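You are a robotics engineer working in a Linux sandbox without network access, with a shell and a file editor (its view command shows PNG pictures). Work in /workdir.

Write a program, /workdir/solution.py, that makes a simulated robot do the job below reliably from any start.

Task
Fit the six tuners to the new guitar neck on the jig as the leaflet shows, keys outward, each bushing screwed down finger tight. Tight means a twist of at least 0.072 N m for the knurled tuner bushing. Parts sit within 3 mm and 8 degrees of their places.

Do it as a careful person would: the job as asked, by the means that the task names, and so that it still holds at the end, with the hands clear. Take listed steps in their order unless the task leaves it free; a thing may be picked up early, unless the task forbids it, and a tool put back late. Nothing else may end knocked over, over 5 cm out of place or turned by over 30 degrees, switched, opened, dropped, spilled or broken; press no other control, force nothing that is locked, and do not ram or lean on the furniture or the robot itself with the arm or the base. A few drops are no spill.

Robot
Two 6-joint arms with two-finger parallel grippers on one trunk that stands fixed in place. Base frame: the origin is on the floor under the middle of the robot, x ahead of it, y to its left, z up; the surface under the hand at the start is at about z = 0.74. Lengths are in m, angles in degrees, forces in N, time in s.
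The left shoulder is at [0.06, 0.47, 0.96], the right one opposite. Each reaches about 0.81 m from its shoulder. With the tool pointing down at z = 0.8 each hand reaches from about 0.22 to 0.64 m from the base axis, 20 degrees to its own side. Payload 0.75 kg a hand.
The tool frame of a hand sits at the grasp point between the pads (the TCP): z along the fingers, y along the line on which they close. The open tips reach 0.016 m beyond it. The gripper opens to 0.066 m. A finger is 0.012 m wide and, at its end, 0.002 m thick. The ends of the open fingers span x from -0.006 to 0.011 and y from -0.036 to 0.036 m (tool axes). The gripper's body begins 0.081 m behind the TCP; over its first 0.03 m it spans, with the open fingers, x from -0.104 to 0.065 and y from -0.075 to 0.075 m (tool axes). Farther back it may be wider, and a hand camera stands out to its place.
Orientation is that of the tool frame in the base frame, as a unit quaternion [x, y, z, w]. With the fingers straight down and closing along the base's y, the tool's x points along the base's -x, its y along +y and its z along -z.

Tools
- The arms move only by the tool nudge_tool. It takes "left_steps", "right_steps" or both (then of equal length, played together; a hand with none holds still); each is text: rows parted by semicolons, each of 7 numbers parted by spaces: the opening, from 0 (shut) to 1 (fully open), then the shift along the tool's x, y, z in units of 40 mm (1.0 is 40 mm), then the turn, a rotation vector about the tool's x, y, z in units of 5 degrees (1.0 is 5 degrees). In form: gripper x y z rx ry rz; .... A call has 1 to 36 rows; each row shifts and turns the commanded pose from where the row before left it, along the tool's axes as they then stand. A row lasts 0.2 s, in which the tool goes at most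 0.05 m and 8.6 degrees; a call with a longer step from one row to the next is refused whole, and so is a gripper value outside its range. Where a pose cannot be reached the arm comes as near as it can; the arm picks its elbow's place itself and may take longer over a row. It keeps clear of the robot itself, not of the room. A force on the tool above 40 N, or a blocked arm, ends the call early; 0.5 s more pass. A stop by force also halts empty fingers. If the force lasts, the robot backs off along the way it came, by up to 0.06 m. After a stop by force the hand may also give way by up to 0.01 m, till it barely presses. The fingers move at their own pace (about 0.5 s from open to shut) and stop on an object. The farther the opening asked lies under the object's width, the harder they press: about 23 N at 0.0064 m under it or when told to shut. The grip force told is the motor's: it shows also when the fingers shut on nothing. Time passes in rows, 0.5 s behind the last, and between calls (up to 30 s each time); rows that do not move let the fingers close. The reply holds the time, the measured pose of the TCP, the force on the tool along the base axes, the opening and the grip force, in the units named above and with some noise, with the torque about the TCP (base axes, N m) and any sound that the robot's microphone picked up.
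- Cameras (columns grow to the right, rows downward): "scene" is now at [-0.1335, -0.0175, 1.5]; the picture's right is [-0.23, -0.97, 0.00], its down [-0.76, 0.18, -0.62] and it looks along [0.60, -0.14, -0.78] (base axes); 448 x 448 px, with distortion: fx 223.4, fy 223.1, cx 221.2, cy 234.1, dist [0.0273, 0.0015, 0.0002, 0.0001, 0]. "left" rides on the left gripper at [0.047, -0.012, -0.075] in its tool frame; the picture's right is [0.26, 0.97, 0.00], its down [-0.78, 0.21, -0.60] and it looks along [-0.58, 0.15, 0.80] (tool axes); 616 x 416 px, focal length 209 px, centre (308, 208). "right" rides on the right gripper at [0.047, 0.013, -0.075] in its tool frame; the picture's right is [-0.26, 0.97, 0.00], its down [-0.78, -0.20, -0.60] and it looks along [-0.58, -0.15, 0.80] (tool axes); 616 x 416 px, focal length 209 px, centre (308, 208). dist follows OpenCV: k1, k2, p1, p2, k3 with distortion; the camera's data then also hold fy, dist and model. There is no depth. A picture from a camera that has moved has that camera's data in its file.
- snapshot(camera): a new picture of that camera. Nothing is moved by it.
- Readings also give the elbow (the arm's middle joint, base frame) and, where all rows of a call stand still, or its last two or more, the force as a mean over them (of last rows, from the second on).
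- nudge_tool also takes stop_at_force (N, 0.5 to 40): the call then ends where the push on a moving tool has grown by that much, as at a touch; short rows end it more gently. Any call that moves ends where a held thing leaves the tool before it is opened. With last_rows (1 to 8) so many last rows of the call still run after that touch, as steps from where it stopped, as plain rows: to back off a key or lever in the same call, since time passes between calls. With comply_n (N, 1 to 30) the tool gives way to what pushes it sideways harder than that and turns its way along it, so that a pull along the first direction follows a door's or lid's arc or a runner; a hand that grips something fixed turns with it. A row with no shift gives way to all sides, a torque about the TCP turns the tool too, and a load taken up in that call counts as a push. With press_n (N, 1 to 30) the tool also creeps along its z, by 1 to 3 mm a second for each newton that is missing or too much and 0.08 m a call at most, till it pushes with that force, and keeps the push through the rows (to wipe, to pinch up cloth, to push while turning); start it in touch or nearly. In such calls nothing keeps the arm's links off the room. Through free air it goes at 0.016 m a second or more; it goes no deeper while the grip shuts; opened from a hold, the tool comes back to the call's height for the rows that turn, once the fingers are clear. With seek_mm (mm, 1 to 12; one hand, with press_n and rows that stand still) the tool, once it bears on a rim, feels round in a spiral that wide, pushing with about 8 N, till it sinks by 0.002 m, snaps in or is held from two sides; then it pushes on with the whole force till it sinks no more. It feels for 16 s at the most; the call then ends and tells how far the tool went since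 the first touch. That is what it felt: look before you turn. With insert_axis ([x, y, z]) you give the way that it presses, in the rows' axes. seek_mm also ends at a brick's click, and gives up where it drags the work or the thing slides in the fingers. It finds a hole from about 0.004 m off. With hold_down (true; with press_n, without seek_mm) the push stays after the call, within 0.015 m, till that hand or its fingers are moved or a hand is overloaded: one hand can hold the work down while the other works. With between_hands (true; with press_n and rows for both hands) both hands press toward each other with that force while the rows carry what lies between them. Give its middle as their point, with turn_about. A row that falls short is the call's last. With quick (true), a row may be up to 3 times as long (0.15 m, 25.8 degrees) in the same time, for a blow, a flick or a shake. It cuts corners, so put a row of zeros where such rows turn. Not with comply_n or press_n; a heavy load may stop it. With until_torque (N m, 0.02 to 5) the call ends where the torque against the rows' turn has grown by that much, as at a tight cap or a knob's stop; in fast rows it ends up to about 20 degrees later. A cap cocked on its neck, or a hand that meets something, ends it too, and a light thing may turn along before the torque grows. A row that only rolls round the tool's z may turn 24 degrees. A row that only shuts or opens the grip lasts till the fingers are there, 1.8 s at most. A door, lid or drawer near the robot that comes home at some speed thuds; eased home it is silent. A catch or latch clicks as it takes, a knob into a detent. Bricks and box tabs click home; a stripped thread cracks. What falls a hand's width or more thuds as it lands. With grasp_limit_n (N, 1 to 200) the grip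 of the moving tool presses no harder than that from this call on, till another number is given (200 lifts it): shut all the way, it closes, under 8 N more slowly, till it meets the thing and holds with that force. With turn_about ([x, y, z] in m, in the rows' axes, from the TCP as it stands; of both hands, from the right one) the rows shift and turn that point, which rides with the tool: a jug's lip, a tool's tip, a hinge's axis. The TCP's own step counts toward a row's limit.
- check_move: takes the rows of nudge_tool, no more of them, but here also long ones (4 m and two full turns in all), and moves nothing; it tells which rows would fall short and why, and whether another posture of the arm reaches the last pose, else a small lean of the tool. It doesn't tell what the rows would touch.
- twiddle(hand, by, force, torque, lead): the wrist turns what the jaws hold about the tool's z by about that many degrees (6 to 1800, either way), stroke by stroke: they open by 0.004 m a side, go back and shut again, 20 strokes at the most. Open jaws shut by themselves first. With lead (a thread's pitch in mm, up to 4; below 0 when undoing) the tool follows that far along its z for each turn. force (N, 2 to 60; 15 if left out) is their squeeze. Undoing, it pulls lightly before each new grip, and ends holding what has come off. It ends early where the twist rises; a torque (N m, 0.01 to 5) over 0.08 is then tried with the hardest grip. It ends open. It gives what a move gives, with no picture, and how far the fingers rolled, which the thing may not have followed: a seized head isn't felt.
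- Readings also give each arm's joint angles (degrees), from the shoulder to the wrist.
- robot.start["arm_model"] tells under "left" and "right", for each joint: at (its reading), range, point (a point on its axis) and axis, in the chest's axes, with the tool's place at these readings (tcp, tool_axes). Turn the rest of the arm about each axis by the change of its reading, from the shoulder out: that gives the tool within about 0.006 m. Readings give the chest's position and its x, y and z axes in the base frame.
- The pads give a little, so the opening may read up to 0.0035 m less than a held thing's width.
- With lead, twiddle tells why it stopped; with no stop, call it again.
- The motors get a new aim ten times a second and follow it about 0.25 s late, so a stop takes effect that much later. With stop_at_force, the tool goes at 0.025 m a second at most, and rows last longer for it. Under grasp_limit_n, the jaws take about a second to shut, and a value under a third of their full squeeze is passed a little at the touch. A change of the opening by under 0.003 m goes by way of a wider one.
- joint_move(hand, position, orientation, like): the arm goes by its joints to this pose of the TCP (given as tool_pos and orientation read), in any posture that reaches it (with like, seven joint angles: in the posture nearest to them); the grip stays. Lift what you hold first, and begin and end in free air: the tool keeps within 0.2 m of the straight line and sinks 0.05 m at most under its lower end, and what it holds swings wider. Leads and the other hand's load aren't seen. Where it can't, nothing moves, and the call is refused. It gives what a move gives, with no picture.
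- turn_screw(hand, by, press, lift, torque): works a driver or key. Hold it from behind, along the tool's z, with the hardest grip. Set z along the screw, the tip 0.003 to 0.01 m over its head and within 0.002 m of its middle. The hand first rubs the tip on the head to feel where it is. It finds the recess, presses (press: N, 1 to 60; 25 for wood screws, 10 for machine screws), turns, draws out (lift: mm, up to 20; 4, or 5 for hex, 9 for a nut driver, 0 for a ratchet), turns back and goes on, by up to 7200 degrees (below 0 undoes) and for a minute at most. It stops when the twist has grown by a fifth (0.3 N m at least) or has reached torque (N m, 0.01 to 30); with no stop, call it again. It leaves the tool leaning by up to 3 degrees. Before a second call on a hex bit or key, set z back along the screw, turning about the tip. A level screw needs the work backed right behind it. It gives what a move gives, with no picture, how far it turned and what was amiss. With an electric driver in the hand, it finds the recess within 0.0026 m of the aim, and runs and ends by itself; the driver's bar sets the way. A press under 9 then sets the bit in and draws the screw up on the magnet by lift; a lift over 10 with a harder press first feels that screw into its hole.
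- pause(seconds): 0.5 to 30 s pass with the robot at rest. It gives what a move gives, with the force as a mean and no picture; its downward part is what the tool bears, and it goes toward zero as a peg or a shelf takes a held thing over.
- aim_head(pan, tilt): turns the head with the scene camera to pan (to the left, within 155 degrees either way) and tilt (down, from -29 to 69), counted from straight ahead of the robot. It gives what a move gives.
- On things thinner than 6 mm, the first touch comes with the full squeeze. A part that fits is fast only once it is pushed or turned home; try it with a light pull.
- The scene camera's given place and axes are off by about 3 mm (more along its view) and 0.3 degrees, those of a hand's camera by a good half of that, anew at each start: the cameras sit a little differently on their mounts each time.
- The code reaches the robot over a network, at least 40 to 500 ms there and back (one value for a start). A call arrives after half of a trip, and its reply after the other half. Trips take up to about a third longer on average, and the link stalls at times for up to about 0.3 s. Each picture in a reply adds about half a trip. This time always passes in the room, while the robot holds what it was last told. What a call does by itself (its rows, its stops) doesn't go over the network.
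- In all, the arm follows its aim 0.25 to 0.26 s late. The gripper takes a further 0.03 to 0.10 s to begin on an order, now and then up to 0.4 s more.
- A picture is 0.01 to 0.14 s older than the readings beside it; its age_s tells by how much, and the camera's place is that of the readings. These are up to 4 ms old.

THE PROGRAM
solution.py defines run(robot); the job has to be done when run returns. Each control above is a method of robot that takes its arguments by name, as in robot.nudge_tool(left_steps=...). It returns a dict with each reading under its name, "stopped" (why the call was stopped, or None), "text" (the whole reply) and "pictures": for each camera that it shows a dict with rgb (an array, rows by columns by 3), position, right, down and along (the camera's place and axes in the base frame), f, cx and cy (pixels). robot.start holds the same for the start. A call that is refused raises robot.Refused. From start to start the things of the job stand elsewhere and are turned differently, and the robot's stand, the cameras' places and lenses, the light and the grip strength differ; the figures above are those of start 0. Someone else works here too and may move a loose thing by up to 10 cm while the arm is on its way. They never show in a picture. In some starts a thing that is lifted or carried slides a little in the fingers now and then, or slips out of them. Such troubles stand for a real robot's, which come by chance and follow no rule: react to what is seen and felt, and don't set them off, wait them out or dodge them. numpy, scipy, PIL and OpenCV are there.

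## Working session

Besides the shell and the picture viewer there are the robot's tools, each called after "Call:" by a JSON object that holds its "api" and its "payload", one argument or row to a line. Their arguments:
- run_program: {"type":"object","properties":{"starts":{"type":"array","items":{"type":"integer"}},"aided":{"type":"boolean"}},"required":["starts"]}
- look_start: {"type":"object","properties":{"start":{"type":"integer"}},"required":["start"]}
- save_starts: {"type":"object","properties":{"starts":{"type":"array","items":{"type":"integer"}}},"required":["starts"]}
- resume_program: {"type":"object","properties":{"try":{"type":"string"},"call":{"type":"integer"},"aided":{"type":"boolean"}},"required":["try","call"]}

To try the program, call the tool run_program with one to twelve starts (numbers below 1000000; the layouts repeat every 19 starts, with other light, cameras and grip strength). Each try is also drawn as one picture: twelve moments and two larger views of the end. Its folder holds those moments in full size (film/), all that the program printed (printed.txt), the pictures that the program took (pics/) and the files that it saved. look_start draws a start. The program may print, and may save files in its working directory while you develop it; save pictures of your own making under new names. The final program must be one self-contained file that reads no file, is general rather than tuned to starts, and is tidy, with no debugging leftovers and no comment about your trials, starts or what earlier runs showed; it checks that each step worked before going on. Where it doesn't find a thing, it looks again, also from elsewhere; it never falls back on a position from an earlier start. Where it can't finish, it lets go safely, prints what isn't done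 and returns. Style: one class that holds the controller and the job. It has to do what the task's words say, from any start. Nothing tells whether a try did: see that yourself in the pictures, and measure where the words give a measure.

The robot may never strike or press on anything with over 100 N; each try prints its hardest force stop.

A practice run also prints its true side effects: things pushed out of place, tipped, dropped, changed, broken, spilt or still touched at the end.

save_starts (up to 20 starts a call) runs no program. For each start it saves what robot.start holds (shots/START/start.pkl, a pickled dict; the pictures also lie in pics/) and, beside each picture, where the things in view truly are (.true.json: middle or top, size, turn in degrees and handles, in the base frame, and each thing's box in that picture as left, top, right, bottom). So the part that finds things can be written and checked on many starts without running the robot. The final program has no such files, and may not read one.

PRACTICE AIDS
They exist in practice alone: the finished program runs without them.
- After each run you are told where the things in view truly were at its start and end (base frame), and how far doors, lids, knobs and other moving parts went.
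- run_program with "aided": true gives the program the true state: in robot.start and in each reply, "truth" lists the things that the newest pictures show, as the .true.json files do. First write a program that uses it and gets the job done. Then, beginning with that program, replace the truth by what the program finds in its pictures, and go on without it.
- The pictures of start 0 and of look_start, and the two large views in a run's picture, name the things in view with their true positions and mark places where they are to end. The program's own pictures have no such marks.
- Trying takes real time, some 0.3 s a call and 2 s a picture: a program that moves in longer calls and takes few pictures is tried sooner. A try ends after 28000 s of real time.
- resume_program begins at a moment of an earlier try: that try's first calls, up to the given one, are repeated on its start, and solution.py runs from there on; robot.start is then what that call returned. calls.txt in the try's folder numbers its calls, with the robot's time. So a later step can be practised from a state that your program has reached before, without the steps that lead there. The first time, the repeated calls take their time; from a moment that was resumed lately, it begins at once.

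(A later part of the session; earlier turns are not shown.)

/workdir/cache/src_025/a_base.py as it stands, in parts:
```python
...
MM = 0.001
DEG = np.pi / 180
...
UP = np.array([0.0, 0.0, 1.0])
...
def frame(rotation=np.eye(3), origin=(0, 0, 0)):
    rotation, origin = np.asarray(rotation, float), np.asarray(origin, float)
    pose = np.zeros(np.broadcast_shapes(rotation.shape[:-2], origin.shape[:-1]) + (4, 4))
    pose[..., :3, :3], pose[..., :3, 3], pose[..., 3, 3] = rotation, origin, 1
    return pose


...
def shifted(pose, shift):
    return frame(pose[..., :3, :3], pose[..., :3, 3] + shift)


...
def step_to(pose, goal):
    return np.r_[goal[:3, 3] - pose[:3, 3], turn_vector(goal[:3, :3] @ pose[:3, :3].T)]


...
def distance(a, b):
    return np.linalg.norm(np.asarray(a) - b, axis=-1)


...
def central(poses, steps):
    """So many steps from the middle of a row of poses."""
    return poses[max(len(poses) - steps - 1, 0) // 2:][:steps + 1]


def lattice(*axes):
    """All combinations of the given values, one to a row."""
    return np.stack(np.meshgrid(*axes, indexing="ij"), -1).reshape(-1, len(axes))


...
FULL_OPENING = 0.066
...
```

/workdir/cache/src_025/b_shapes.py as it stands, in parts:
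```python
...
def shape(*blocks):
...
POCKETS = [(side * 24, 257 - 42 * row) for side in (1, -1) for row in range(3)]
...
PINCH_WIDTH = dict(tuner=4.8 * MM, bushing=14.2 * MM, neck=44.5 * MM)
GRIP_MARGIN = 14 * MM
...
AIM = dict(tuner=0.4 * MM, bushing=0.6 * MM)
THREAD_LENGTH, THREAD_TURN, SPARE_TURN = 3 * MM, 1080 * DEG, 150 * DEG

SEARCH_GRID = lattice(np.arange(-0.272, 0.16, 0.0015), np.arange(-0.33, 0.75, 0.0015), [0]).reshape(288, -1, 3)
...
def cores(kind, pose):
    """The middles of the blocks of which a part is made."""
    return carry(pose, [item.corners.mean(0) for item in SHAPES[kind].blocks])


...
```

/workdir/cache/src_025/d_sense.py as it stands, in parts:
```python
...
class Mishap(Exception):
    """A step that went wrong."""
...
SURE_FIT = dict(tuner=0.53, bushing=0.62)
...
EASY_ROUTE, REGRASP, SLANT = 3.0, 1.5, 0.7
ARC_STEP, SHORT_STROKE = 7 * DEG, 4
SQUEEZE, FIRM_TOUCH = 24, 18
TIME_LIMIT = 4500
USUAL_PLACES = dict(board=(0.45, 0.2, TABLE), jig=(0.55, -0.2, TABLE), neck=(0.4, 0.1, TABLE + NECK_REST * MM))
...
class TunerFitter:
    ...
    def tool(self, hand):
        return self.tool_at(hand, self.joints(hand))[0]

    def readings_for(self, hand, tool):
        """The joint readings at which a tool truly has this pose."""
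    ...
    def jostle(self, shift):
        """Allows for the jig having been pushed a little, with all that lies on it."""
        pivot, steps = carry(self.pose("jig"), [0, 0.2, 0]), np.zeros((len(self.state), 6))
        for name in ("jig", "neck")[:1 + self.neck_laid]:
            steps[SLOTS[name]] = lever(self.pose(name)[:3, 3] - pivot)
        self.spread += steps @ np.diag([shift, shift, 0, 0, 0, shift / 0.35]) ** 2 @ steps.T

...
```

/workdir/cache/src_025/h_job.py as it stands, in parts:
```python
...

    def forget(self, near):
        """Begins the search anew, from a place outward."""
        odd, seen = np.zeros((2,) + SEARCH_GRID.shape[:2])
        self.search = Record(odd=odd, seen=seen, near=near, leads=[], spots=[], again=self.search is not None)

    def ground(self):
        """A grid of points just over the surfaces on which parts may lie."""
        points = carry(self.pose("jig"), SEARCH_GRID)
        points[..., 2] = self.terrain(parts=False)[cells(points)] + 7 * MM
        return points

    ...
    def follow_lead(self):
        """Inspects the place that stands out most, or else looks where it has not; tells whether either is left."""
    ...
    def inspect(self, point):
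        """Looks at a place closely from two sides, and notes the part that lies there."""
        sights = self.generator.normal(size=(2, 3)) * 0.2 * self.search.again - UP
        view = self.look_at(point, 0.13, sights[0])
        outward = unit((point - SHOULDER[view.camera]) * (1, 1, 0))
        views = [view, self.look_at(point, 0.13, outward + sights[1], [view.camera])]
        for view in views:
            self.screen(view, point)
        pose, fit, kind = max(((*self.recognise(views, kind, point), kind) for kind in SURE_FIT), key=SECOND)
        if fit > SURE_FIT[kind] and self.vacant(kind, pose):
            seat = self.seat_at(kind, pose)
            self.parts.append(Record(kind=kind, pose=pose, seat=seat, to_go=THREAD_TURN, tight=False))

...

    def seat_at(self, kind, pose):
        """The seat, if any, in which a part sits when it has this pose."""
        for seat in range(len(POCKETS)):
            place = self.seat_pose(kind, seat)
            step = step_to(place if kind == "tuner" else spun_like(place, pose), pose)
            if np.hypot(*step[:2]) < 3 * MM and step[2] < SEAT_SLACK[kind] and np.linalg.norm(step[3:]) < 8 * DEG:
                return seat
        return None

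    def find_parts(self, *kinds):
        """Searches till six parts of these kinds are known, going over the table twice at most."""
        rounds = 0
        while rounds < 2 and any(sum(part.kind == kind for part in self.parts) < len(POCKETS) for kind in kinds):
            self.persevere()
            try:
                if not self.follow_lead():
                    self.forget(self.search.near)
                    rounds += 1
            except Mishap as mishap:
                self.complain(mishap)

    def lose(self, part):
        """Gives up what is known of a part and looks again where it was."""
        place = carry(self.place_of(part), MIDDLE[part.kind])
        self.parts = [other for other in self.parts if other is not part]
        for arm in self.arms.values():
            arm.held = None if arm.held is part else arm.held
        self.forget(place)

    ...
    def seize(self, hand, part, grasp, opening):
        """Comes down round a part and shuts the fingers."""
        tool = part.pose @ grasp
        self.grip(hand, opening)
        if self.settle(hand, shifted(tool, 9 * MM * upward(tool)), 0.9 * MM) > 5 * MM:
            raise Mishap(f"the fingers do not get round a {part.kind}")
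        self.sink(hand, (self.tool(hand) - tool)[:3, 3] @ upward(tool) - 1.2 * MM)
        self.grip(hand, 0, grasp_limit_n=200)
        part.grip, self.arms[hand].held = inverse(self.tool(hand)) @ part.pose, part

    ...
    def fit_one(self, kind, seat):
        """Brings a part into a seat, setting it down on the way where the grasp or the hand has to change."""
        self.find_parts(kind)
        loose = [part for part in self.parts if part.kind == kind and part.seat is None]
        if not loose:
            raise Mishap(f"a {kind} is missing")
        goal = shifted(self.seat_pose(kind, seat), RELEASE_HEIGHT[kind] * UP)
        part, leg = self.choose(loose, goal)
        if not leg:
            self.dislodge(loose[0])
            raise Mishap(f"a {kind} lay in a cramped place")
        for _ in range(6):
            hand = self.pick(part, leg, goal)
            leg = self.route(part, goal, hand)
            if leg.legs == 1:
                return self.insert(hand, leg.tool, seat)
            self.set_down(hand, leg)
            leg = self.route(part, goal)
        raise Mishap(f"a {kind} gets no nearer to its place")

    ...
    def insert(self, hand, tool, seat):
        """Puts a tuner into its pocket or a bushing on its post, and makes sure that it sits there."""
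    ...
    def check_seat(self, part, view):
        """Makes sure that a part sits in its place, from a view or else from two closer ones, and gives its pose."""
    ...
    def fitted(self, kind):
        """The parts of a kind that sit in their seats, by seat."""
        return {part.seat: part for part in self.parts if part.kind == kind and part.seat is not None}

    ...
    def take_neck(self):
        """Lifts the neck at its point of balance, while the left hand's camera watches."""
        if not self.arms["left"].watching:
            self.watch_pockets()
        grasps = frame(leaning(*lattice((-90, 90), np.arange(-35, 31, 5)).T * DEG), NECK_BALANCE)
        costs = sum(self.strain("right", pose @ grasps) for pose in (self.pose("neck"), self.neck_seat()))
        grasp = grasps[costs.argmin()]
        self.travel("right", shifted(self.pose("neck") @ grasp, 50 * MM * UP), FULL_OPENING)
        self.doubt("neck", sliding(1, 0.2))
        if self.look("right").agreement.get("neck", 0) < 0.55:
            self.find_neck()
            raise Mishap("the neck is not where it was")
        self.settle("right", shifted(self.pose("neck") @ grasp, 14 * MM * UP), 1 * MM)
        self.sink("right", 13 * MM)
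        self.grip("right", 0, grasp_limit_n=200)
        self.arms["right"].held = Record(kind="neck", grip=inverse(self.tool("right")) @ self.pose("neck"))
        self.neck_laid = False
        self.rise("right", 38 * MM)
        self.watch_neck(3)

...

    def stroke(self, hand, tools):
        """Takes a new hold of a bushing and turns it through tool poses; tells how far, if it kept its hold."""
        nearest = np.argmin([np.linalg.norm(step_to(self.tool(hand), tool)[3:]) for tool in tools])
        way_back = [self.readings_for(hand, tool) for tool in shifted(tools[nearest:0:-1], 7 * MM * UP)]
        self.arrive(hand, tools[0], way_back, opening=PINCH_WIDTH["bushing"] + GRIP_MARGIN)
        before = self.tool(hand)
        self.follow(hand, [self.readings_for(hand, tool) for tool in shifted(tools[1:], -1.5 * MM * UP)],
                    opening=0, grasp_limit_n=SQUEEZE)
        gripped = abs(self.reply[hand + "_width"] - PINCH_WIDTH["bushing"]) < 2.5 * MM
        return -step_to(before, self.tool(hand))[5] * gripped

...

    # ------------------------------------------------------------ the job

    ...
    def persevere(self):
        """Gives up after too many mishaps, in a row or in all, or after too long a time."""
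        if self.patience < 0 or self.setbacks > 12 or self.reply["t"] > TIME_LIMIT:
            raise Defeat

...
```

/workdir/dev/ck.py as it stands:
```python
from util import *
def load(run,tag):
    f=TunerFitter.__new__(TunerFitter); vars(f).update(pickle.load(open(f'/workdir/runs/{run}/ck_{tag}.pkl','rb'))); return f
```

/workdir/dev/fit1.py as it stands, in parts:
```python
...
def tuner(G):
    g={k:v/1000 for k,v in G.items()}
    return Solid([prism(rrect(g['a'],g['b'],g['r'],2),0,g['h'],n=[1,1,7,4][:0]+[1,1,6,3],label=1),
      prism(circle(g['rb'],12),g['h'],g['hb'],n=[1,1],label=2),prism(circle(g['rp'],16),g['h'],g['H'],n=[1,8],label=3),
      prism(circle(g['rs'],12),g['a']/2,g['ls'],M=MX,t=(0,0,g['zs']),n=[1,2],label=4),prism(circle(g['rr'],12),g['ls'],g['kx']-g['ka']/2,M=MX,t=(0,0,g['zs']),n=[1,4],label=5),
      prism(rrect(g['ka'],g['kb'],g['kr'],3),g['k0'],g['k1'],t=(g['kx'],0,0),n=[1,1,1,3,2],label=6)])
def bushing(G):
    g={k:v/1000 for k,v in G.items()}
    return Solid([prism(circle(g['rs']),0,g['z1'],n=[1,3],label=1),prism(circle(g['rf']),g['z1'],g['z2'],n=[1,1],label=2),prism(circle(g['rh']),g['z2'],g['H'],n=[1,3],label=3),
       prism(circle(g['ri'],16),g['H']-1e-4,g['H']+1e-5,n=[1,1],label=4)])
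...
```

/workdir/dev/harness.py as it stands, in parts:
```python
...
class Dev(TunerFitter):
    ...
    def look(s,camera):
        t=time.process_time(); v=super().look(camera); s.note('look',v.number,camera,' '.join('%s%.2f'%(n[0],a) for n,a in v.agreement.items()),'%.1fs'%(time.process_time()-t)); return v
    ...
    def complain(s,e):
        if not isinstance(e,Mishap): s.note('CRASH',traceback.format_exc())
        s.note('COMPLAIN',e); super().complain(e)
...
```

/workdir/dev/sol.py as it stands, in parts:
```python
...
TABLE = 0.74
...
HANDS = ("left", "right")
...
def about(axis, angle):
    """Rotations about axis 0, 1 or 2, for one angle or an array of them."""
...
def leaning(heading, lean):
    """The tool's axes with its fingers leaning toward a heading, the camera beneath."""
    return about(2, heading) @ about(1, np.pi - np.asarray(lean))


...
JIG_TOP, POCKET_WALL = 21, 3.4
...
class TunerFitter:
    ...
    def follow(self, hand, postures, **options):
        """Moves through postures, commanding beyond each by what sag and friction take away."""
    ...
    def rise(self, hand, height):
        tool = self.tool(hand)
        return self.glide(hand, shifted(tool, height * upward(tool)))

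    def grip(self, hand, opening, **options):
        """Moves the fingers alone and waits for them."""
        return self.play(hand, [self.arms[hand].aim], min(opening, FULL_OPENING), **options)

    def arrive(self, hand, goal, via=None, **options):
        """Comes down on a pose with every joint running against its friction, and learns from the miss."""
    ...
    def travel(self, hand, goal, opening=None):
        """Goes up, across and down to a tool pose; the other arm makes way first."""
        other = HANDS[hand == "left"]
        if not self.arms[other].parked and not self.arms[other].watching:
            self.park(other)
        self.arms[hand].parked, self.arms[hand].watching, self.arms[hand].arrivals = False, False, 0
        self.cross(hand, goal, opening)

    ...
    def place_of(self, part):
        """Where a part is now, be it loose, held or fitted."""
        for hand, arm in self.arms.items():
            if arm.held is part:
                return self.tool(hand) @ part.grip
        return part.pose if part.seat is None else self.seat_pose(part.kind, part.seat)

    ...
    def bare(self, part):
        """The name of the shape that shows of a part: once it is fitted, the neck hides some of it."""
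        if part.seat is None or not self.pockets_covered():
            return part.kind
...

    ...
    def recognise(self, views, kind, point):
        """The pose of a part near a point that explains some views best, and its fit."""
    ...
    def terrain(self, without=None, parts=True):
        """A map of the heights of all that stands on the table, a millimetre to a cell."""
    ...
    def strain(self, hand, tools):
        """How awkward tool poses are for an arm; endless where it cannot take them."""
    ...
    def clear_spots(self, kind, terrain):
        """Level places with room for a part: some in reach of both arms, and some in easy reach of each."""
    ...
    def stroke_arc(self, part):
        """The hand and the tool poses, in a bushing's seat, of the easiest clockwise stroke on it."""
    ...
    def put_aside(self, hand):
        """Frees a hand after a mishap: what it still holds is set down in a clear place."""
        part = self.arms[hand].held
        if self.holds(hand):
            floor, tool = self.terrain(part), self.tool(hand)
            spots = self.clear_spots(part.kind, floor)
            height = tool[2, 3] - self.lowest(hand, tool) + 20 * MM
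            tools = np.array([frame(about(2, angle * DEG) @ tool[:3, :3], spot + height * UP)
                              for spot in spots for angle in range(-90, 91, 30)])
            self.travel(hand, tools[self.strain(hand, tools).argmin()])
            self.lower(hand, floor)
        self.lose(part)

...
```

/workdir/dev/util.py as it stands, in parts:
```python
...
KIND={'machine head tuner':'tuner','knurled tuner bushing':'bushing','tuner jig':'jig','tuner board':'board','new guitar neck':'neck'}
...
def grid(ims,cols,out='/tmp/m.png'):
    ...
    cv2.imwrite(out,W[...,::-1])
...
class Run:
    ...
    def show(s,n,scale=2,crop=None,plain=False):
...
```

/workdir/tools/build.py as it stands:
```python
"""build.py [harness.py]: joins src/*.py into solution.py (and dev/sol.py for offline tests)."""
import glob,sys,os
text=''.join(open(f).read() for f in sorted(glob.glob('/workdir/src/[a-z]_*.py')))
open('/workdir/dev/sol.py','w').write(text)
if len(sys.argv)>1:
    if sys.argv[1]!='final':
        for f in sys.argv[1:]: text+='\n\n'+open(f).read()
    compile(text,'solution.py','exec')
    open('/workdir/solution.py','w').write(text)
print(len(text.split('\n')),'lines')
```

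```bash
cd /workdir; cat > /tmp/e1.py <<'E'
import sys; sys.path.insert(0,'/workdir/tools'); from sub import sub
sub('b_shapes.py',("THREAD_LENGTH, THREAD_TURN, SPARE_TURN = 3 * MM, 1080 * DEG, 150 * DEG","THREAD_LENGTH, THREAD_TURN = 3 * MM, 1080 * DEG"))
sub('a_base.py',('''def lattice(*axes):''','''def staggered(poses, number):
    """One of a series of short runs through the middle of a row of poses, each from another start."""
    span = central(poses, 9)
    steps = 5 if len(span) > 8 else 6
    return span[round(max(len(span) - 1 - steps, 0) * (2 * number % 5) / 4):][:steps + 1]


def lattice(*axes):'''))
sub('d_sense.py',('''ARC_STEP, SHORT_STROKE = 7 * DEG, 4
SQUEEZE, FIRM_TOUCH = 24, 18
''','''ARC_STEP = 7 * DEG
SQUEEZE, FULL_SQUEEZE, FIRM_TOUCH = 24, 200, 18
LAST_SQUEEZES = (SQUEEZE,) * 7 + (FULL_SQUEEZE,) * 3
'''))
sub('h_job.py',
(('    def stroke(self, hand, tools):','    # ------------------------------------------------------------ the job'),'''    def stroke(self, hand, tools, squeeze):
        """Takes a new hold of a bushing and turns it through tool poses; tells how far, if it kept its hold."""
        nearest = np.argmin([np.linalg.norm(step_to(self.tool(hand), tool)[3:]) for tool in tools])
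        way_back = [self.readings_for(hand, tool) for tool in shifted(tools[nearest:0:-1], 7 * MM * UP)]
        self.arrive(hand, tools[0], way_back, opening=PINCH_WIDTH["bushing"] + GRIP_MARGIN)
        before = self.tool(hand)
        self.follow(hand, [self.readings_for(hand, tool) for tool in shifted(tools[1:], -1.5 * MM * UP)],
                    opening=0, grasp_limit_n=squeeze)
        gripped = abs(self.reply[hand + "_width"] - PINCH_WIDTH["bushing"]) < 2.5 * MM
        return -step_to(before, self.tool(hand))[5] * gripped

    def turn_bushing(self, hand, arc, pose, part):
        """Gives a bushing some strokes; tells whether the fingers kept their hold.

        Long strokes run it down its thread. Short ones then tighten it till the fingers slip, so the squeeze bounds
        the twist; each takes hold at another angle, since the pads do not bite equally well all round the head.
        """
        turned = 0
        for _ in range(7):
            lowered = shifted(pose, -THREAD_LENGTH * turned / THREAD_TURN * UP)
            if part.to_go > 4 * ARC_STEP:
                angle = self.stroke(hand, lowered @ central(arc, int(part.to_go / ARC_STEP)), SQUEEZE)
                turned, part.to_go, part.slips = turned + angle, part.to_go - angle, 0
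            else:
                angle = self.stroke(hand, lowered @ staggered(arc, part.slips), LAST_SQUEEZES[part.slips])
                part.slips += int(angle != 0)
            if angle == 0 or turned > 380 * DEG or part.slips == len(LAST_SQUEEZES):
                break
        self.grip(hand, PINCH_WIDTH["bushing"] + GRIP_MARGIN)
        self.rise(hand, 25 * MM)
        self.jostle(0.3 * MM)
        return angle != 0

    def screw_down(self, part):
        """Turns a bushing till it shows to be down on the neck and the fingers have slipped on it."""
        hand, arc = self.stroke_arc(part)
        self.travel(hand, shifted(self.place_of(part) @ arc[len(arc) // 2], 25 * MM * UP), FULL_OPENING)
        for slack in np.linspace(1.3, 2.2, 18) * MM:
            pose = self.check_seat(part, self.look(hand))
            height = (pose - self.place_of(part))[2, 3]
            part.to_go = max(part.to_go, min((height - slack) / THREAD_LENGTH, 1) * THREAD_TURN)
            if part.to_go <= 4 * ARC_STEP and part.slips == len(LAST_SQUEEZES):
                part.tight = True
                return
            if not self.turn_bushing(hand, arc, frame(self.place_of(part)[:3, :3], pose[:3, 3]), part):
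                arc = central(arc, int(np.clip(len(arc) - 2, 4, 9)))
        raise Mishap("a bushing does not go down")

'''),
("grasp_limit_n=200)\n        part.grip","grasp_limit_n=FULL_SQUEEZE)\n        part.grip"),
('self.grip("right", 0, grasp_limit_n=200)','self.grip("right", 0, grasp_limit_n=FULL_SQUEEZE)'),
(('    def forget(self, near):','    def ground(self):'),'''    def forget(self, near, rounds=0):
        """Begins the search anew, from a place outward, after so many rounds in vain."""
        odd, seen = np.zeros((2,) + SEARCH_GRID.shape[:2])
        again = self.search is not None
        self.search = Record(odd=odd, seen=seen, near=near, leads=[], spots=[], rounds=rounds, again=again)

'''),
(('        pose, fit, kind = max(((*self.recognise','    def seat_at(self'),'''        found = {kind: self.recognise(views, kind, point) for kind in SURE_FIT}
        kind = max(found, key=lambda kind: found[kind][1] - SURE_FIT[kind])
        pose, merit = found[kind][0], found[kind][1] - SURE_FIT[kind]
        rivals = [part for part in self.parts if self.clashes(part, kind, pose)]
        if merit > 0 and all(part.seat is None and part.merit < merit for part in rivals):
            self.parts = [part for part in self.parts if not self.clashes(part, kind, pose)]
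            self.parts.append(Record(kind=kind, pose=pose, merit=merit, seat=self.seat_at(kind, pose),
                                     to_go=THREAD_TURN, slips=0, tight=False))

    def clashes(self, part, kind, pose):
        """Whether a known part takes up room that another would need at a pose; a post leaves room for a bushing."""
        gap = distance(cores(kind, pose)[:, None], cores(part.kind, self.place_of(part))).min()
        return gap < 9 * MM and (part.kind == kind or self.bare(part) != "post")

'''),
(('    def find_parts(self, *kinds):','    def lose(self, part):'),'''    def find_parts(self, *kinds):
        """Searches till six parts of these kinds are known, or the table has been gone over twice in vain."""
        while self.search.rounds < 2 and any(len(self.stock(kind)) < len(POCKETS) for kind in kinds):
            self.persevere()
            try:
                if not self.follow_lead():
                    self.forget(self.search.near, self.search.rounds + 1)
            except Mishap as mishap:
                self.complain(mishap)

    def stock(self, kind):
        return [part for part in self.parts if part.kind == kind]

'''),
('''        loose = [part for part in self.parts if part.kind == kind and part.seat is None]
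        if not loose:
''','''        loose = [part for part in self.stock(kind) if part.seat is None]
        if not loose:
            self.forget(self.search.near)
'''),
('''{part.seat: part for part in self.parts if part.kind == kind and part.seat is not None}''','''{part.seat: part for part in self.stock(kind) if part.seat is not None}'''),
)
E
python /tmp/e1.py; grep -n "SHORT_STROKE\|SPARE_TURN\|vacant" src/*.py dev/harness.py dev/mock.py; cat dev/x14.py; cat dev/mock.py; sed -n 80,260p src/d_sense.py
```

```text
def experiment(d):
    d.work()
"""Runs the job's control flow against ideal kinematics with stubbed vision, from a ck_parts checkpoint."""
import sys,os; os.makedirs('/tmp/mock',exist_ok=True)
from ck import *
exec(open('/workdir/dev/harness.py').read().replace('def fmt','def fmt_').replace('fmt(','fmt_(').replace('def tpose','def tpose_'))
from scipy.spatial.transform import Rotation
class Robot:
    class Refused(Exception): pass
    def __init__(s): s.q={h:backward(h,frame(leaning(0,0),SHOULDER[h]+PARKING)) for h in HANDS}; s.w={h:.066 for h in HANDS}; s.t=0; s.start=s.read()
    def read(s):
        r=dict(t=s.t,stopped=None,text='')
        for h in HANDS:
            j=s.q[h]+slack(h,s.q[h])[0]; r[h+'_joint angles']=np.insert(j*JOINT_SIGNS[h]/DEG,2,0); r[h+'_tool_pos']=forward(h,j)[0][:3,3]
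            r[h+'_width']=s.w[h]; r[h+'_finger_force']=0; r[h+'_ft_torque']=[0,0,0]; r[h+'_force']=[0,0,0]
        return r
    def joint_move(s,hand,position,orientation,like): s.q[hand]=np.delete(like,2)*DEG*JOINT_SIGNS[hand]; s.t+=1.2; return s.read()
    def aim_head(s,**k): return s.read()
    def nudge_tool(s,left_steps=None,right_steps=None,**k):
        h='left' if left_steps else 'right'; T=forward(h,s.q[h])[0]
        for row in (left_steps or right_steps).split(';'):
            v=np.array(row.split(),float); assert 0<=v[0]<=1 and np.linalg.norm(v[1:4])*40<50 and np.linalg.norm(v[4:])*5<8.6,row
            T=T@frame(turn(v[4:]*5*DEG),v[1:4]*.04); s.t+=.2
            if v[0]==0 and s.w[h]>0:
                p=s.f.tool(h)[:3,3]; near=min(s.f.parts,key=lambda a:distance(carry(s.f.place_of(a),PINCH_POINT[a.kind]),p))
                if s.f.arms[h].held is None: s.w[h]=PINCH_WIDTH[near.kind if distance(s.f.place_of(near)[:3,3],p)<.05 else 'neck']
            elif v[0]: s.w[h]=v[0]*.066
        s.q[h]=backward(h,T); s.t+=.9; return s.read()
class Mock(Dev):
    def look(s,c): s.drift(c,s.joints(c)); return Record(camera=c,agreement=dict(jig=.8,neck=.8,board=.9),pose=s.tool(c),tool=s.tool(c),hidden=np.zeros((9,9),np.uint8))
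    snapshot=lambda s,c: None
    def scan(s,v): pass
    def screen(s,*a): pass
    def seek_landmark(s,*a): pass
    def finish(s): pass
    def checkpoint(s,t): pass
    def follow_lead(s): return False
    def rest_part(s,views,kind,pose,floor): return pose,.9
    def match_part(s,views,name,pose,spread): s.last_seated=shifted(pose,-SEAT_PLAY[name][0]*MM*UP),.9; return s.last_seated
    def measure_grip(s,*a): return .9
    def check_neck(s): s.expect('neck',s.neck_seat(),sliding(1,.1)); super().check_neck()
if __name__=='__main__':
  for run in sys.argv[1:]:
    os.chdir('/tmp/mock'); old=load(run,'parts') if '/' not in run else load(*run.split('/')); r=Robot(); f=Mock.__new__(Mock); vars(f).update(vars(old)); r.f=f
    f.calls=0;f.t=0;f.views=[];f.replies=[];f.truth=None;f.depth=0;f.logf=open('/tmp/mock/%s.txt'%run.replace('/','_'),'w'); f.robot=Spy(r,f); f.reply=r.start
    f.oriented,f.inspected,f.patience,f.setbacks=True,False,10,0; f.forget(f.pose('board')[:3,3])
    for p in f.parts: p.to_go=THREAD_TURN
    for h in HANDS: f.lose_aim(h); f.arms[h].bias[:]=0
    t=time.process_time(); f.work(); print(run,'sim %.0f cpu %.0f calls %d'%(r.t,time.process_time()-t,f.calls))
            joints = joints + np.linalg.solve(jacobian(hand, joints), step_to(self.tool_at(hand, joints)[0], tool))
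        return joints

    def pose(self, name):
        return stepped(self.origins[name], self.state[SLOTS[name]])

    def expect(self, name, pose, spread):
        """Forgets where a landmark was and takes it to be at a pose, within a covariance."""
        slot = SLOTS[name]
        self.origins[name], self.state[slot] = pose, 0
        self.spread[slot], self.spread[:, slot] = 0, 0
        self.doubt(name, spread)

    def doubt(self, name, spread):
        """Allows for a landmark having moved."""
        self.spread[SLOTS[name], SLOTS[name]] += spread

    def jostle(self, shift):
        """Allows for the jig having been pushed a little, with all that lies on it."""
        pivot, steps = carry(self.pose("jig"), [0, 0.2, 0]), np.zeros((len(self.state), 6))
        for name in ("jig", "neck")[:1 + self.neck_laid]:
            steps[SLOTS[name]] = lever(self.pose(name)[:3, 3] - pivot)
        self.spread += steps @ np.diag([shift, shift, 0, 0, 0, shift / 0.35]) ** 2 @ steps.T

    # ------------------------------------------------------------ looking

    def look(self, camera):
        """Takes a picture and learns from it where the camera and the landmarks are."""
        view = self.snapshot(camera)
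        self.register(view)
        return view

    def snapshot(self, camera):
        view = make_view(self.robot.snapshot(camera=camera)["pictures"][camera])
        view.camera = camera
        if camera in HANDS:
            view.joints = backward(camera, view.pose @ inverse(self.arms[camera].mount))
            view.fingers, view.held = finger_shape(self.reply[camera + "_width"]), self.arms[camera].held
            self.locate(view)
            paint(view.hidden, view, view.fingers.blocks, view.tool, 1, grow=4)
        for hand in HANDS:
            if hand != camera:
                paint(view.hidden, view, *arm_blocks(hand, self.tool(hand), self.joints(hand)), 1, grow=4)
        return view

    def locate(self, view):
        """Sets a view's pose from the present estimate, with its steps per term of the estimate."""
        view.steps, view.mount_steps = np.zeros((2, 6, len(self.state)))
        if view.camera == "scene":
            return
        slot = SLOTS[view.camera]
        view.tool, rates = self.tool_at(view.camera, view.joints)
        view.pose = view.tool @ stepped(self.arms[view.camera].mount, self.state[slot][MOUNT_TERMS])
        view.mount_steps[:, slot][:, MOUNT_TERMS] = np.kron(np.eye(2), view.tool[:3, :3])
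        view.steps[:, slot] = lever(view.pose[:3, 3] - view.tool[:3, 3]) @ rates
        view.steps += view.mount_steps

    def landmark_steps(self, view, name):
        """How a landmark steps against a camera, about that camera, per term of the estimate."""
        steps = -view.steps
        steps[:, SLOTS[name]] += lever(view.pose[:3, 3] - self.pose(name)[:3, 3])
        return steps

    def cover(self, view, name):
        """The pixels in which other things hide a landmark."""
        hidden = view.hidden.copy()
        for part in self.parts:
            paint(hidden, view, SHAPES[self.bare(part)].blocks, self.place_of(part), 1, grow=2)
        if name != "neck" and "neck" in self.origins:
            paint(hidden, view, SHAPES["neck"].blocks, self.pose("neck"), 1, grow=3)
        return hidden

    def register(self, view):
        """Updates the estimate from the fingers and the landmarks in a view."""
        self.drift(view.camera, view.joints)
        view.agreement = {}
        if not view.held:
            tries = (self.track(view, "fingers", self.state, reaches) for reaches in (NEAR, (14, 9, *NEAR)))
            fit, *estimate = max(tries, key=FIRST)
            view.agreement["fingers"] = fit
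            if fit > FINGER_FIT:
                self.state, self.spread = estimate
        shares = {name: self.showing(view, name) for name in self.origins}
        names = sorted((name for name in shares if shares[name] > 0.03), key=shares.get)
        doubtful = [name for name in names[::-1] if not self.register_landmark(view, name, CLEAR_FIT)]
        for name in sorted(doubtful, key=lambda name: name == "jig" and self.pockets_covered()):
            self.register_landmark(view, name, GOOD_FIT)
        self.locate(view)

    def register_landmark(self, view, name, least):
        """Fits the estimate to a landmark, and tells whether that is settled.

        Where less than a clear fit will do, the landmark is also sought as if it had been moved.
        """
        state, spread = self.state, self.spread.copy()
        view.cover = self.cover(view, name)
        best = self.track(view, name, self.match(view, name) if self.blur(view, name) > 2.5 else state)
        if best[0] is None:
            return True
        if max(best[0], least) < CLEAR_FIT and not (name == "jig" and self.pockets_covered()):
            if name == "neck" and self.neck_laid:
                self.jostle(8 * MM)
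            else:
                self.doubt(name, sliding(8, 1.5))
            again = self.track(view, name, self.match(view, name))
            if again[0] is not None and again[0] > best[0] + 0.1:
                best = again
        view.agreement[name] = best[0]
        self.state, self.spread = best[1:] if best[0] > least else (state, spread)
        return best[0] > least

    def track(self, view, name, guess, reaches=NEAR):
        """How well the edges of a landmark or the fingers can be fitted, and the estimate that follows."""
        before, self.state = self.state, guess
        for reach in reaches:
            self.locate(view)
            if name == "fingers":
                body, pose, hidden, steps = view.fingers, view.tool, 0 * view.hidden, -view.mount_steps
            else:
                body, pose, hidden, steps = SHAPES[name], self.pose(name), view.cover, self.landmark_steps(view, name)
            eye = view.pose[:3, 3]
            found = find_edges(view, outline(body, carry(inverse(pose), eye)), pose, reach, hidden)
            rows = edge_rows(found, eye)
            weighted = rows.T * edge_weights(found, reach)
            information = weighted @ rows
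            gain = self.spread @ steps.T @ inverse(np.eye(6) + information @ steps @ self.spread @ steps.T)
            self.state = before + gain @ (weighted @ found.misses + information @ steps @ (self.state - before))
        after, self.state = self.state, before
        spread = self.spread - gain @ information @ steps @ self.spread
        return agreement(found) if len(found.misses) >= 20 else None, after, (spread + spread.T) / 2

    def match(self, view, name):
        """An estimate, within its doubt, that lays a landmark on its colours and its edges."""
        self.locate(view)
        pose, eye, steps = self.pose(name), view.pose[:3, 3], self.landmark_steps(view, name)
        edges = outline(SHAPES[name], carry(inverse(pose), eye))
        surface, stuff = self.surfaces[name]
        points = carry(pose, np.vstack([edges.points, surface]))
        kinds = np.r_[edge_directions(view, edges, pose), 8 + stuff]
        pixels = project(view, points)
        chosen = np.flatnonzero((abs(pixels - view.centre) < view.centre + 20).all(1))
        chosen = self.generator.permutation(chosen)[:600]
        doubt = steps @ self.spread @ steps.T + 1e-12 * np.eye(6)
        step = hunt([(view, self.maps(view), kinds[chosen], points[chosen])], eye, doubt, self.generator)
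        return self.state + self.spread @ steps.T @ np.linalg.solve(doubt, step)

    def drift(self, hand, joints):
        """Lets the local part of an arm's errors fade as the arm leaves the posture of its last picture."""
        kept = nearness(joints, self.arms[hand].anchor)
        terms = np.arange(len(self.state))[SLOTS[hand]][LOCAL_TERMS]
        self.state[terms] *= kept
        self.spread[terms] *= kept
        self.spread[:, terms] *= kept
        self.spread[terms, terms] += (1.02 - kept ** 2) * ARM_SPREAD[LOCAL_TERMS] ** 2
        self.arms[hand].anchor = joints

    def showing(self, view, name):
        """The share of a landmark's edges that lie in a view."""
        self.locate(view)
        return shows(view, project(view, carry(self.pose(name), SHAPES[name].points))).mean()

    def blur(self, view, name):
        """By how many pixels a landmark may lie off its expected place in a view."""
        self.locate(view)
        points = carry(self.pose(name), self.generator.permutation(SHAPES[name].points))
        arms = points[shows(view, project(view, points))] - view.pose[:3, 3]
        steps = self.landmark_steps(view, name)
        spread = steps @ self.spread @ steps.T
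        angles = [np.trace(lever(arm)[:3] @ spread @ lever(arm)[:3].T) / (arm @ arm) for arm in arms[:12]]
        return view.focal * np.sqrt(np.mean(angles)) if angles else 0

    def grey(self, view):
        """The tones of the bare table in a view."""
        pixels = project(view, lattice(np.arange(0.28, 0.7, 0.008), np.arange(-0.5, 0.5, 0.008), [TABLE]))
        shades = tones(sample(view.image, np.vstack([view.centre, pixels[shows(view, pixels)]])[None])[0])
        middle = np.array([0, 0, np.median(shades[:, 2])])
        for width in (0.2, 0.12, 0.08, 0.06):
            weights = np.exp(-0.5 * (((shades - middle) / (width, width, 0.5)) ** 2).sum(1)) + 1e-9
            middle = weights @ shades / weights.sum()
        return middle
```

```bash
cd /workdir; cat > /tmp/e2.py <<'E'
import sys; sys.path.insert(0,'/workdir/tools'); from sub import sub
sub('h_job.py',
(('        found = {kind: self.recognise','    def clashes(self'),'''        found = {kind: self.recognise(views, kind, point) for kind in SURE_FIT}
        kind = max(found, key=lambda kind: found[kind][1] - SURE_FIT[kind])
        if found[kind][1] > SURE_FIT[kind]:
            self.enlist(kind, found[kind][0])

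    def enlist(self, kind, pose):
        """Notes a part unless another is known in its place; what seemed a loose bushing gives way to a tuner."""
        rivals = [part for part in self.parts if self.clashes(part, kind, pose)]
        if all((kind, part.kind, part.seat) == ("tuner", "bushing", None) for part in rivals):
            new = Record(kind=kind, pose=pose, seat=self.seat_at(kind, pose), to_go=THREAD_TURN, slips=0, tight=False)
            self.parts = [part for part in self.parts if not self.clashes(part, kind, pose)] + [new]

'''))
E
python /tmp/e2.py; sed -i 's/for p in f.parts: p.to_go=THREAD_TURN/for p in f.parts: p.to_go=THREAD_TURN; p.slips=0/' dev/mock.py; python tools/build.py; python tools/lint.py dev/sol.py; cd dev; python mock.py 019_start38; grep -A40 "screw_down" /tmp/mock/019_start38.txt | grep "stroke\|turn_b" | head -5;  awk '/screw_down/{n++} n==1' /tmp/mock/019_start38.txt | grep "stroke\|turn_b" | cut -c1-70; python -c "
from sol import *
for n in (3,5,7,8,9,10,17): print(n,[(int(s[0]),int(s[-1])) for s in (staggered(np.arange(n),k) for k in range(10))])"
```

```text
2326 lines
unused globals ['grasp_set', 'gripper_shape', 'run']
unknown attrs set() unused {'__init__', 'work'}
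long lines 0
Done: the six tuners are fitted and their bushings are tight.
019_start38 sim 1610 cpu 25 calls 780
 152  266    5   stroke_arc -> [right map] 49 deg, lean 37
 153  268    5   turn_bushing right map [568 -17 778]/180 bushing@[568 -17 785]/0
 156  274    5    stroke right ->  deg 49 tq 0.00 w 14.2/0 start [-0.2 -0.1 -0.5] end [2.5 1.2 3.6] yaw None z None
 159  280    5    stroke right ->  deg 49 tq 0.00 w 14.2/0 start [-0.  -0.  -0.1] end [2.5 1.2 3.7] yaw None z None
 162  286    5    stroke right ->  deg 49 tq 0.00 w 14.2/0 start [-0. -0. -0.] end [2.5 1.2 3.7] yaw None z None
 152  266    5   stroke_arc -> [right map] 49 deg, lean 37
 153  268    5   turn_bushing right map [568 -17 778]/180 bushing@[568
 156  274    5    stroke right ->  deg 49 tq 0.00 w 14.2/0 start [-0.2
 159  280    5    stroke right ->  deg 49 tq 0.00 w 14.2/0 start [-0. 
 162  286    5    stroke right ->  deg 49 tq 0.00 w 14.2/0 start [-0. 
 165  293    5    stroke right ->  deg 49 tq 0.00 w 14.2/0 start [-0. 
 168  299    5    stroke right ->  deg 49 tq 0.00 w 14.2/0 start [-0. 
 171  306    5    stroke right ->  deg 49 tq 0.00 w 14.2/0 start [-0. 
 174  312    5    stroke right ->  deg 49 tq 0.00 w 14.2/0 start [-0. 
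 176  315    5   turn_bushing right map [568 -17 778]/180 bushing@[568
 179  321    5    stroke right ->  deg 49 tq 0.00 w 14.2/0 start [-0. 
 182  327    5    stroke right ->  deg 49 tq 0.00 w 14.2/0 start [-0. 
 185  334    5    stroke right ->  deg 49 tq 0.00 w 14.2/0 start [-0. 
 188  340    5    stroke right ->  deg 49 tq 0.00 w 14.2/0 start [-0. 
 191  347    5    stroke right ->  deg 49 tq 0.00 w 14.2/0 start [-0. 
 194  353    5    stroke right ->  deg 49 tq 0.00 w 14.2/0 start [-0. 
 197  359    5    stroke right ->  deg 49 tq 0.00 w 14.2/0 start [-0. 
 199  362    5   turn_bushing right map [568 -17 778]/180 bushing@[568
 202  368    6    stroke right ->  deg 49 tq 0.00 w 14.2/0 start [0. 0
 205  375    6    stroke right ->  deg 49 tq 0.00 w 14.2/0 start [0. 0
 208  381    6    stroke right ->  deg 49 tq 0.00 w 14.2/0 start [-0. 
 211  388    6    stroke right ->  deg 49 tq 0.00 w 14.2/0 start [-0. 
 214  394    6    stroke right ->  deg 49 tq 0.00 w 14.2/0 start [-0. 
 217  400    6    stroke right ->  deg 49 tq 0.00 w 14.2/0 start [-0. 
 220  407    6    stroke right ->  deg 49 tq 0.00 w 14.2/0 start [-0. 
 222  409    6   turn_bushing right map [568 -17 778]/180 bushing@[568
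 225  415    6    stroke right ->  deg 42 tq 0.00 w 14.2/0 start [0. 0
 228  421    6    stroke right ->  deg 42 tq 0.00 w 14.2/0 start [0. 0
 231  427    6    stroke right ->  deg 42 tq 0.00 w 14.2/0 start [0. 0
 234  433    6    stroke right ->  deg 42 tq 0.00 w 14.2/0 start [0. 0
 237  439    6    stroke right ->  deg 42 tq 0.00 w 14.2/0 start [-0. 
 240  445    6    stroke right ->  deg 42 tq 0.00 w 14.2/0 start [0. 0
 243  451    6    stroke right ->  deg 42 tq 0.00 w 14.2/0 start [-0. 
 245  454    6   turn_bushing right map [568 -17 778]/180 bushing@[568
 248  460    6    stroke right ->  deg 42 tq 0.00 w 14.2/0 start [-0. 
 251  465    6    stroke right ->  deg 42 tq 0.00 w 14.2/0 start [0. 0
 254  471    7    stroke right ->  deg 42 tq 0.00 w 14.2/0 start [-0. 
 257  477    7    stroke right ->  deg 42 tq 0.00 w 14.2/0 start [0. 0
3 [(0, 2), (0, 2), (0, 2), (0, 2), (0, 2), (0, 2), (0, 2), (0, 2), (0, 2), (0, 2)]
5 [(0, 4), (0, 4), (0, 4), (0, 4), (0, 4), (0, 4), (0, 4), (0, 4), (0, 4), (0, 4)]
7 [(0, 6), (0, 6), (0, 6), (0, 6), (0, 6), (0, 6), (0, 6), (0, 6), (0, 6), (0, 6)]
8 [(0, 6), (0, 6), (1, 7), (0, 6), (1, 7), (0, 6), (0, 6), (1, 7), (0, 6), (1, 7)]
9 [(0, 5), (2, 7), (3, 8), (1, 6), (2, 7), (0, 5), (2, 7), (3, 8), (1, 6), (2, 7)]
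10 [(0, 5), (2, 7), (4, 9), (1, 6), (3, 8), (0, 5), (2, 7), (4, 9), (1, 6), (3, 8)]
17 [(3, 8), (5, 10), (7, 12), (4, 9), (6, 11), (3, 8), (5, 10), (7, 12), (4, 9), (6, 11)]
```

```bash
cd /workdir/dev; cat > t36.py <<'E'
from util import *
import sys
r=Run('027_start64')
ims=[r.show(n,1.3) for n in (50,51,53,57)]
grid(ims,2)
for n in (50,51): print(r.views[n]['width'],[(t['centre'],t['tilt'],t['yaw']) for t in r.views[n]['truth'] if KIND.get(t['name'])=='tuner' and t['centre'][2]>.783])
E
python t36.py
```

```text
0.0045 [([0.483, 0.061, 0.789], 1, -133.0)]
0.0045 [([0.463, -0.166, 0.789], 36, 135.0)]
```

View /tmp/m.png

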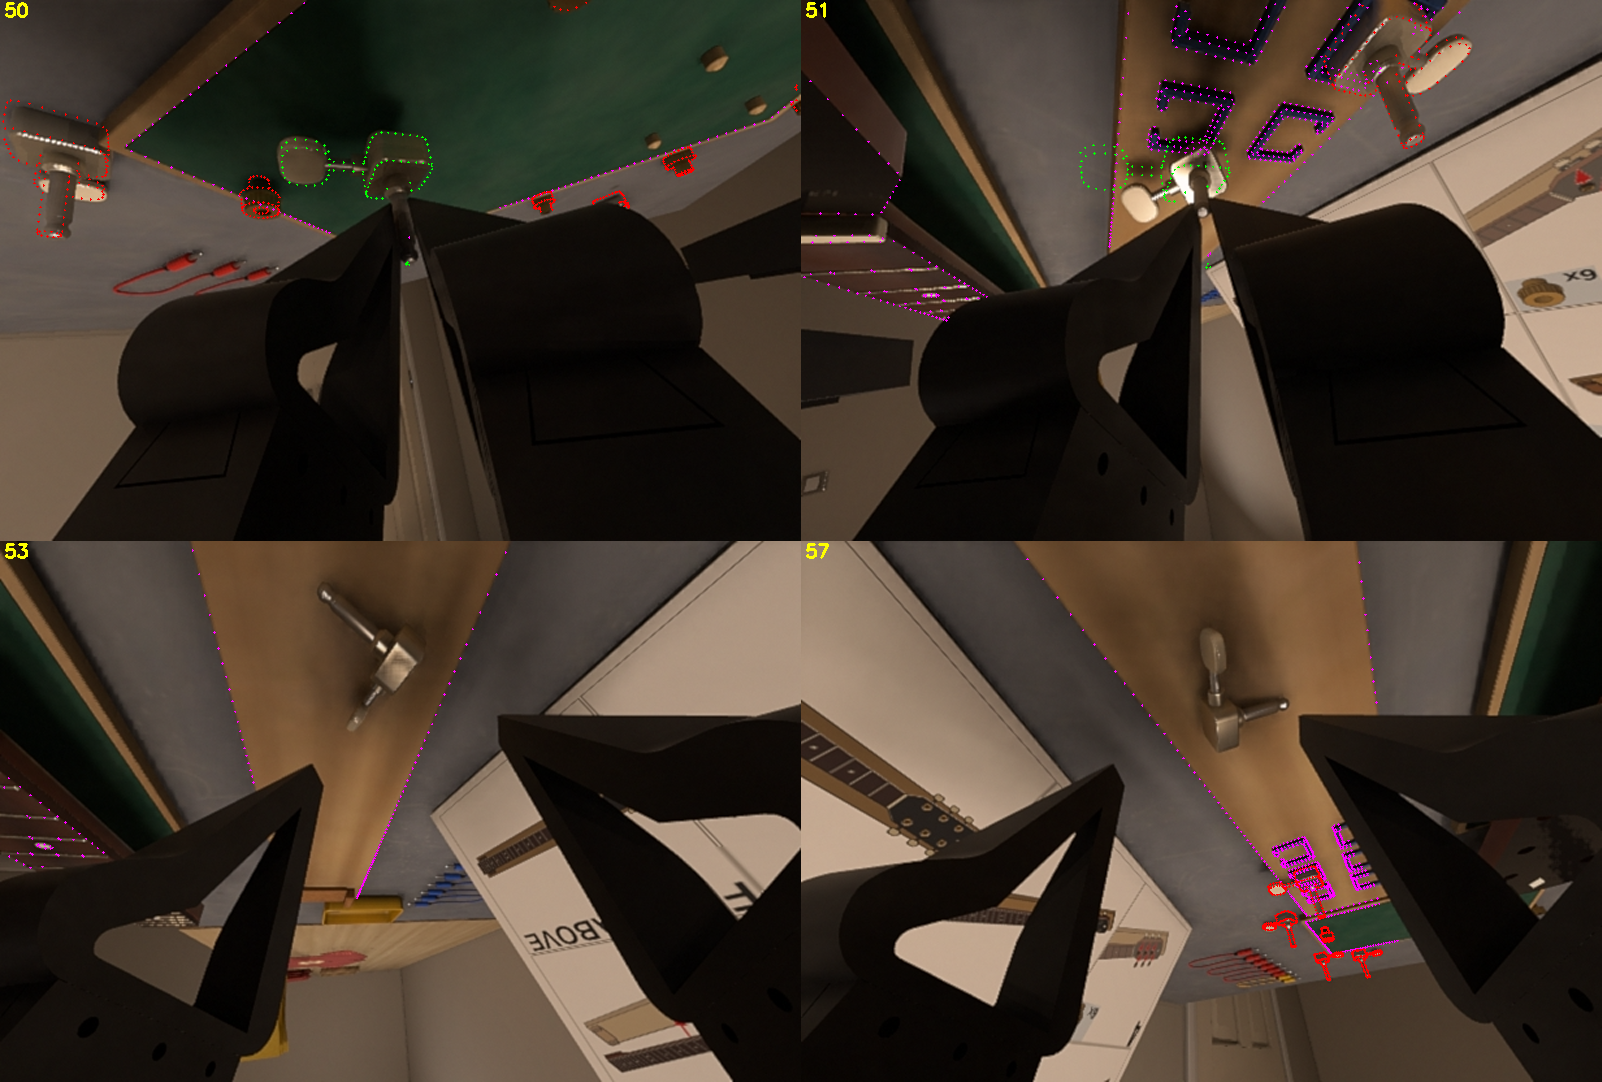

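```bash
cd /workdir; cat > /tmp/e3.py <<'E'
import sys; sys.path.insert(0,'/workdir/tools'); from sub import sub
sub('h_job.py',
('''what it still holds is set down in a clear place."""''','''what it still holds is set down in a clear place, by choice off the jig."""'''),
('''            self.travel(hand, tools[self.strain(hand, tools).argmin()])
''','''            on_jig = tools[:, 2, 3] - height > TABLE + (JIG_TOP - 4) * MM
            self.travel(hand, tools[np.argmin(self.strain(hand, tools) + 1.5 * on_jig)])
'''))
E
python /tmp/e3.py; python tools/build.py; python tools/lint.py dev/sol.py; python tools/build.py final; sed -n 1,60p solution.py; grep -n "#" solution.py | cut -c1-150; grep -n "open(\|pickle\|truth\|print(" solution.py; grep -n "JIG_TOP" src/b_shapes.py | head -3
```

```text
2327 lines
unused globals ['grasp_set', 'gripper_shape', 'run']
unknown attrs set() unused {'__init__', 'work'}
long lines 0
2327 lines
"""Fits six tuners to a guitar neck on its jig and screws their bushings down.

The arms are soft and their readings are some degrees off, so the program measures
everything with the hand cameras: the jig, the parts board and the neck serve as
landmarks from which each arm is calibrated as it works. Poses are 4 x 4 matrices in
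the base frame, in metres and radians; the shapes of things are given in millimetres.
"""
from collections import Counter
from contextlib import suppress
from functools import cache, partial
from itertools import islice
from operator import itemgetter
from types import SimpleNamespace as Record

import cv2
import numpy as np
from scipy.sparse import csr_matrix

MM = 0.001
DEG = np.pi / 180
FULL_CIRCLE = np.arange(24) * 15 * DEG
UP = np.array([0.0, 0.0, 1.0])
TABLE = 0.74
SAFE_HEIGHT = 0.825
HANDS = ("left", "right")
FIRST, SECOND = itemgetter(0), itemgetter(1)


# ---------------------------------------------------------------- poses

def turn(vector):
    """The rotation matrix of a rotation vector, or of each of many."""
    vector = np.asarray(vector, float)
    if vector.ndim == 1:
        return cv2.Rodrigues(vector)[0]
    cross = np.cross(np.eye(3), vector[..., None, :])
    angle = np.linalg.norm(vector, axis=-1)[..., None, None] / np.pi
    return np.eye(3) + np.sinc(angle) * cross + np.sinc(angle / 2) ** 2 / 2 * cross @ cross


def quaternion(rotation):
    vector = turn_vector(rotation)
    angle = np.linalg.norm(vector)
    return np.r_[vector * np.sinc(angle / (2 * np.pi)) / 2, np.cos(angle / 2)]


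def turn_vector(rotation):
    """The rotation vector of a rotation matrix."""
    skew = rotation - rotation.T
    sine = np.array([skew[2, 1], skew[0, 2], skew[1, 0]]) / 2
    cosine = (np.trace(rotation) - 1) / 2
    if cosine < -0.99:
        return cv2.Rodrigues(np.ascontiguousarray(rotation))[0].ravel()
    return sine / np.sinc(np.arctan2(np.linalg.norm(sine), cosine) / np.pi)


def about(axis, angle):
    """Rotations about axis 0, 1 or 2, for one angle or an array of them."""
    angle = np.asarray(angle, float)
    result = np.zeros(angle.shape + (3, 3))
29:# ---------------------------------------------------------------- poses
168:# ---------------------------------------------------------------- arms
258:# The errors of an arm: five terms for each joint's reading, then small steps of the base,
259:# the links and the flange, a part that holds only near one posture, and the camera's mount.
288:# ---------------------------------------------------------------- shapes
292:# Colours against the grey table: log of red to green, of blue to green, and of brightness.
297:# The blend of red, green and blue that falls at the outer edge of a material; where it is
298:# zero, any change of colour counts.
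397:# The jig's frame lies on the table under its middle, with y toward the pockets.
424:# The neck's frame lies between the two holes nearest its tip, level with its back.
443:# A tuner stands on the middle of its housing, with x toward the key and z up the post.
456:# A bushing stands on the end of its sleeve, with z toward its knurled head.
540:# Where the fingers pinch each kind of part, and how thick it is there.
545:# Where a part can be held whichever way it lies, and how wide the fingers open for that.
549:# Points on the pads that can take a part, as far aside of and behind the fingertip, with their costs.
554:# Each kind of part is fitted to a landmark, at a height in its frame.
669:# ---------------------------------------------------------------- pictures
968:# ---------------------------------------------------------------- the robot and its job
998:# The looks that calibrate the arms: hand, landmark, spot on it, distance and heading.
1022:    # ------------------------------------------------------------ where things truly are
1069:    # ------------------------------------------------------------ looking
1251:    # ------------------------------------------------------------ moving
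1411:    # ------------------------------------------------------------ the small parts
1513:    # ------------------------------------------------------------ planning
1706:    # ------------------------------------------------------------ searching
1824:    # ------------------------------------------------------------ handling the small parts
2052:    # ------------------------------------------------------------ the neck
2193:    # ------------------------------------------------------------ screwing
2243:    # ------------------------------------------------------------ the job
2281:        print(f"Mishap: {mishap}.")
2320:            print("Done: the six tuners are fitted and their bushings are tight.")
2322:            print("Not finished:", ", ".join(f"{count} {what}" for what, count in self.tally().items()))
112:JIG_TOP, POCKET_WALL = 21, 3.4
117:    blocks = [block(oblong(-49.3, 49.3, -314.3, 314.3), 0, JIG_TOP, WOOD, 6, edges="top")]
123:        blocks += [block(wall + (x, y), JIG_TOP, JIG_TOP + POCKET_WALL, BLUE, 3, edges="top foot") for wall in walls]
```

```bash
cd /workdir/dev; cat > t38.py <<'E'
from ck import *
import os
for run in sorted(glob.glob('/workdir/runs/025_*')):
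    tags=sorted(int(os.path.basename(c)[3:-4]) for c in glob.glob(run+'/ck_*.pkl') if os.path.basename(c)[3:-4].isdigit())
    f=load(os.path.basename(run),tags[0]); floor=f.terrain(); out=[]
    spots=f.clear_spots('tuner',floor)
    for hand in HANDS:
        R=leaning(0,35*DEG); h=.06
        tools=np.array([frame(about(2,a*DEG)@R,s+h*UP) for s in spots for a in range(-90,91,30)])
        on=tools[:,2,3]-h>TABLE+(JIG_TOP-4)*MM; c=f.strain(hand,tools)+1.5*on; k=c.argmin(); out.append((hand[0],(spots[k//7]/MM).round().astype(int).tolist(),round(c[k],1)))
    print(run[-3:],(f.pose('jig')[:2,3]/MM).round(),out)
E
python t38.py
```

```text
100 [ 543. -273.] [('l', [543, 137, 752], np.float64(0.4)), ('r', [543, -163, 761], np.float64(1.9))]
103 [ 541. -279.] [('l', [313, -97, 740], np.float64(0.4)), ('r', [454, 32, 740], np.float64(0.4))]
104 [ 591. -123.] [('l', [361, -52, 740], np.float64(0.4)), ('r', [362, 48, 740], np.float64(0.4))]
105 [ 546. -319.] [('l', [536, 91, 752], np.float64(0.4)), ('r', [446, -19, 740], np.float64(0.4))]
106 [ 544. -172.] [('l', [454, -2, 740], np.float64(0.4)), ('r', [454, -2, 740], np.float64(0.4))]
108 [ 548. -275.] [('l', [558, 205, 752], np.float64(0.4)), ('r', [548, -175, 761], np.float64(1.9))]
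110 [ 544. -277.] [('l', [445, 4, 740], np.float64(0.4)), ('r', [445, 4, 740], np.float64(0.4))]
111 [ 592. -229.] [('l', [576, 171, 752], np.float64(0.4)), ('r', [365, 93, 740], np.float64(0.5))]
113 [ 542. -127.] [('l', [312, -54, 740], np.float64(0.4)), ('r', [314, 96, 740], np.float64(0.4))]
t96 [ 543. -271.] [('l', [343, -51, 740], np.float64(0.4)), ('r', [412, 9, 740], np.float64(0.4))]
t97 [ 544. -277.] [('l', [314, -96, 740], np.float64(0.4)), ('r', [364, 24, 740], np.float64(0.4))]
t99 [ 593. -227.] [('l', [363, -106, 740], np.float64(0.4)), ('r', [364, 54, 740], np.float64(0.4))]
```

```bash
cd /workdir; rm -rf cache/src_028; cp -r src cache/src_028; cp solution.py cache/final_028.py; df -h /workdir | tail -1
```

```text
/dev/vda        252G  3.4G   78G   5% /
```

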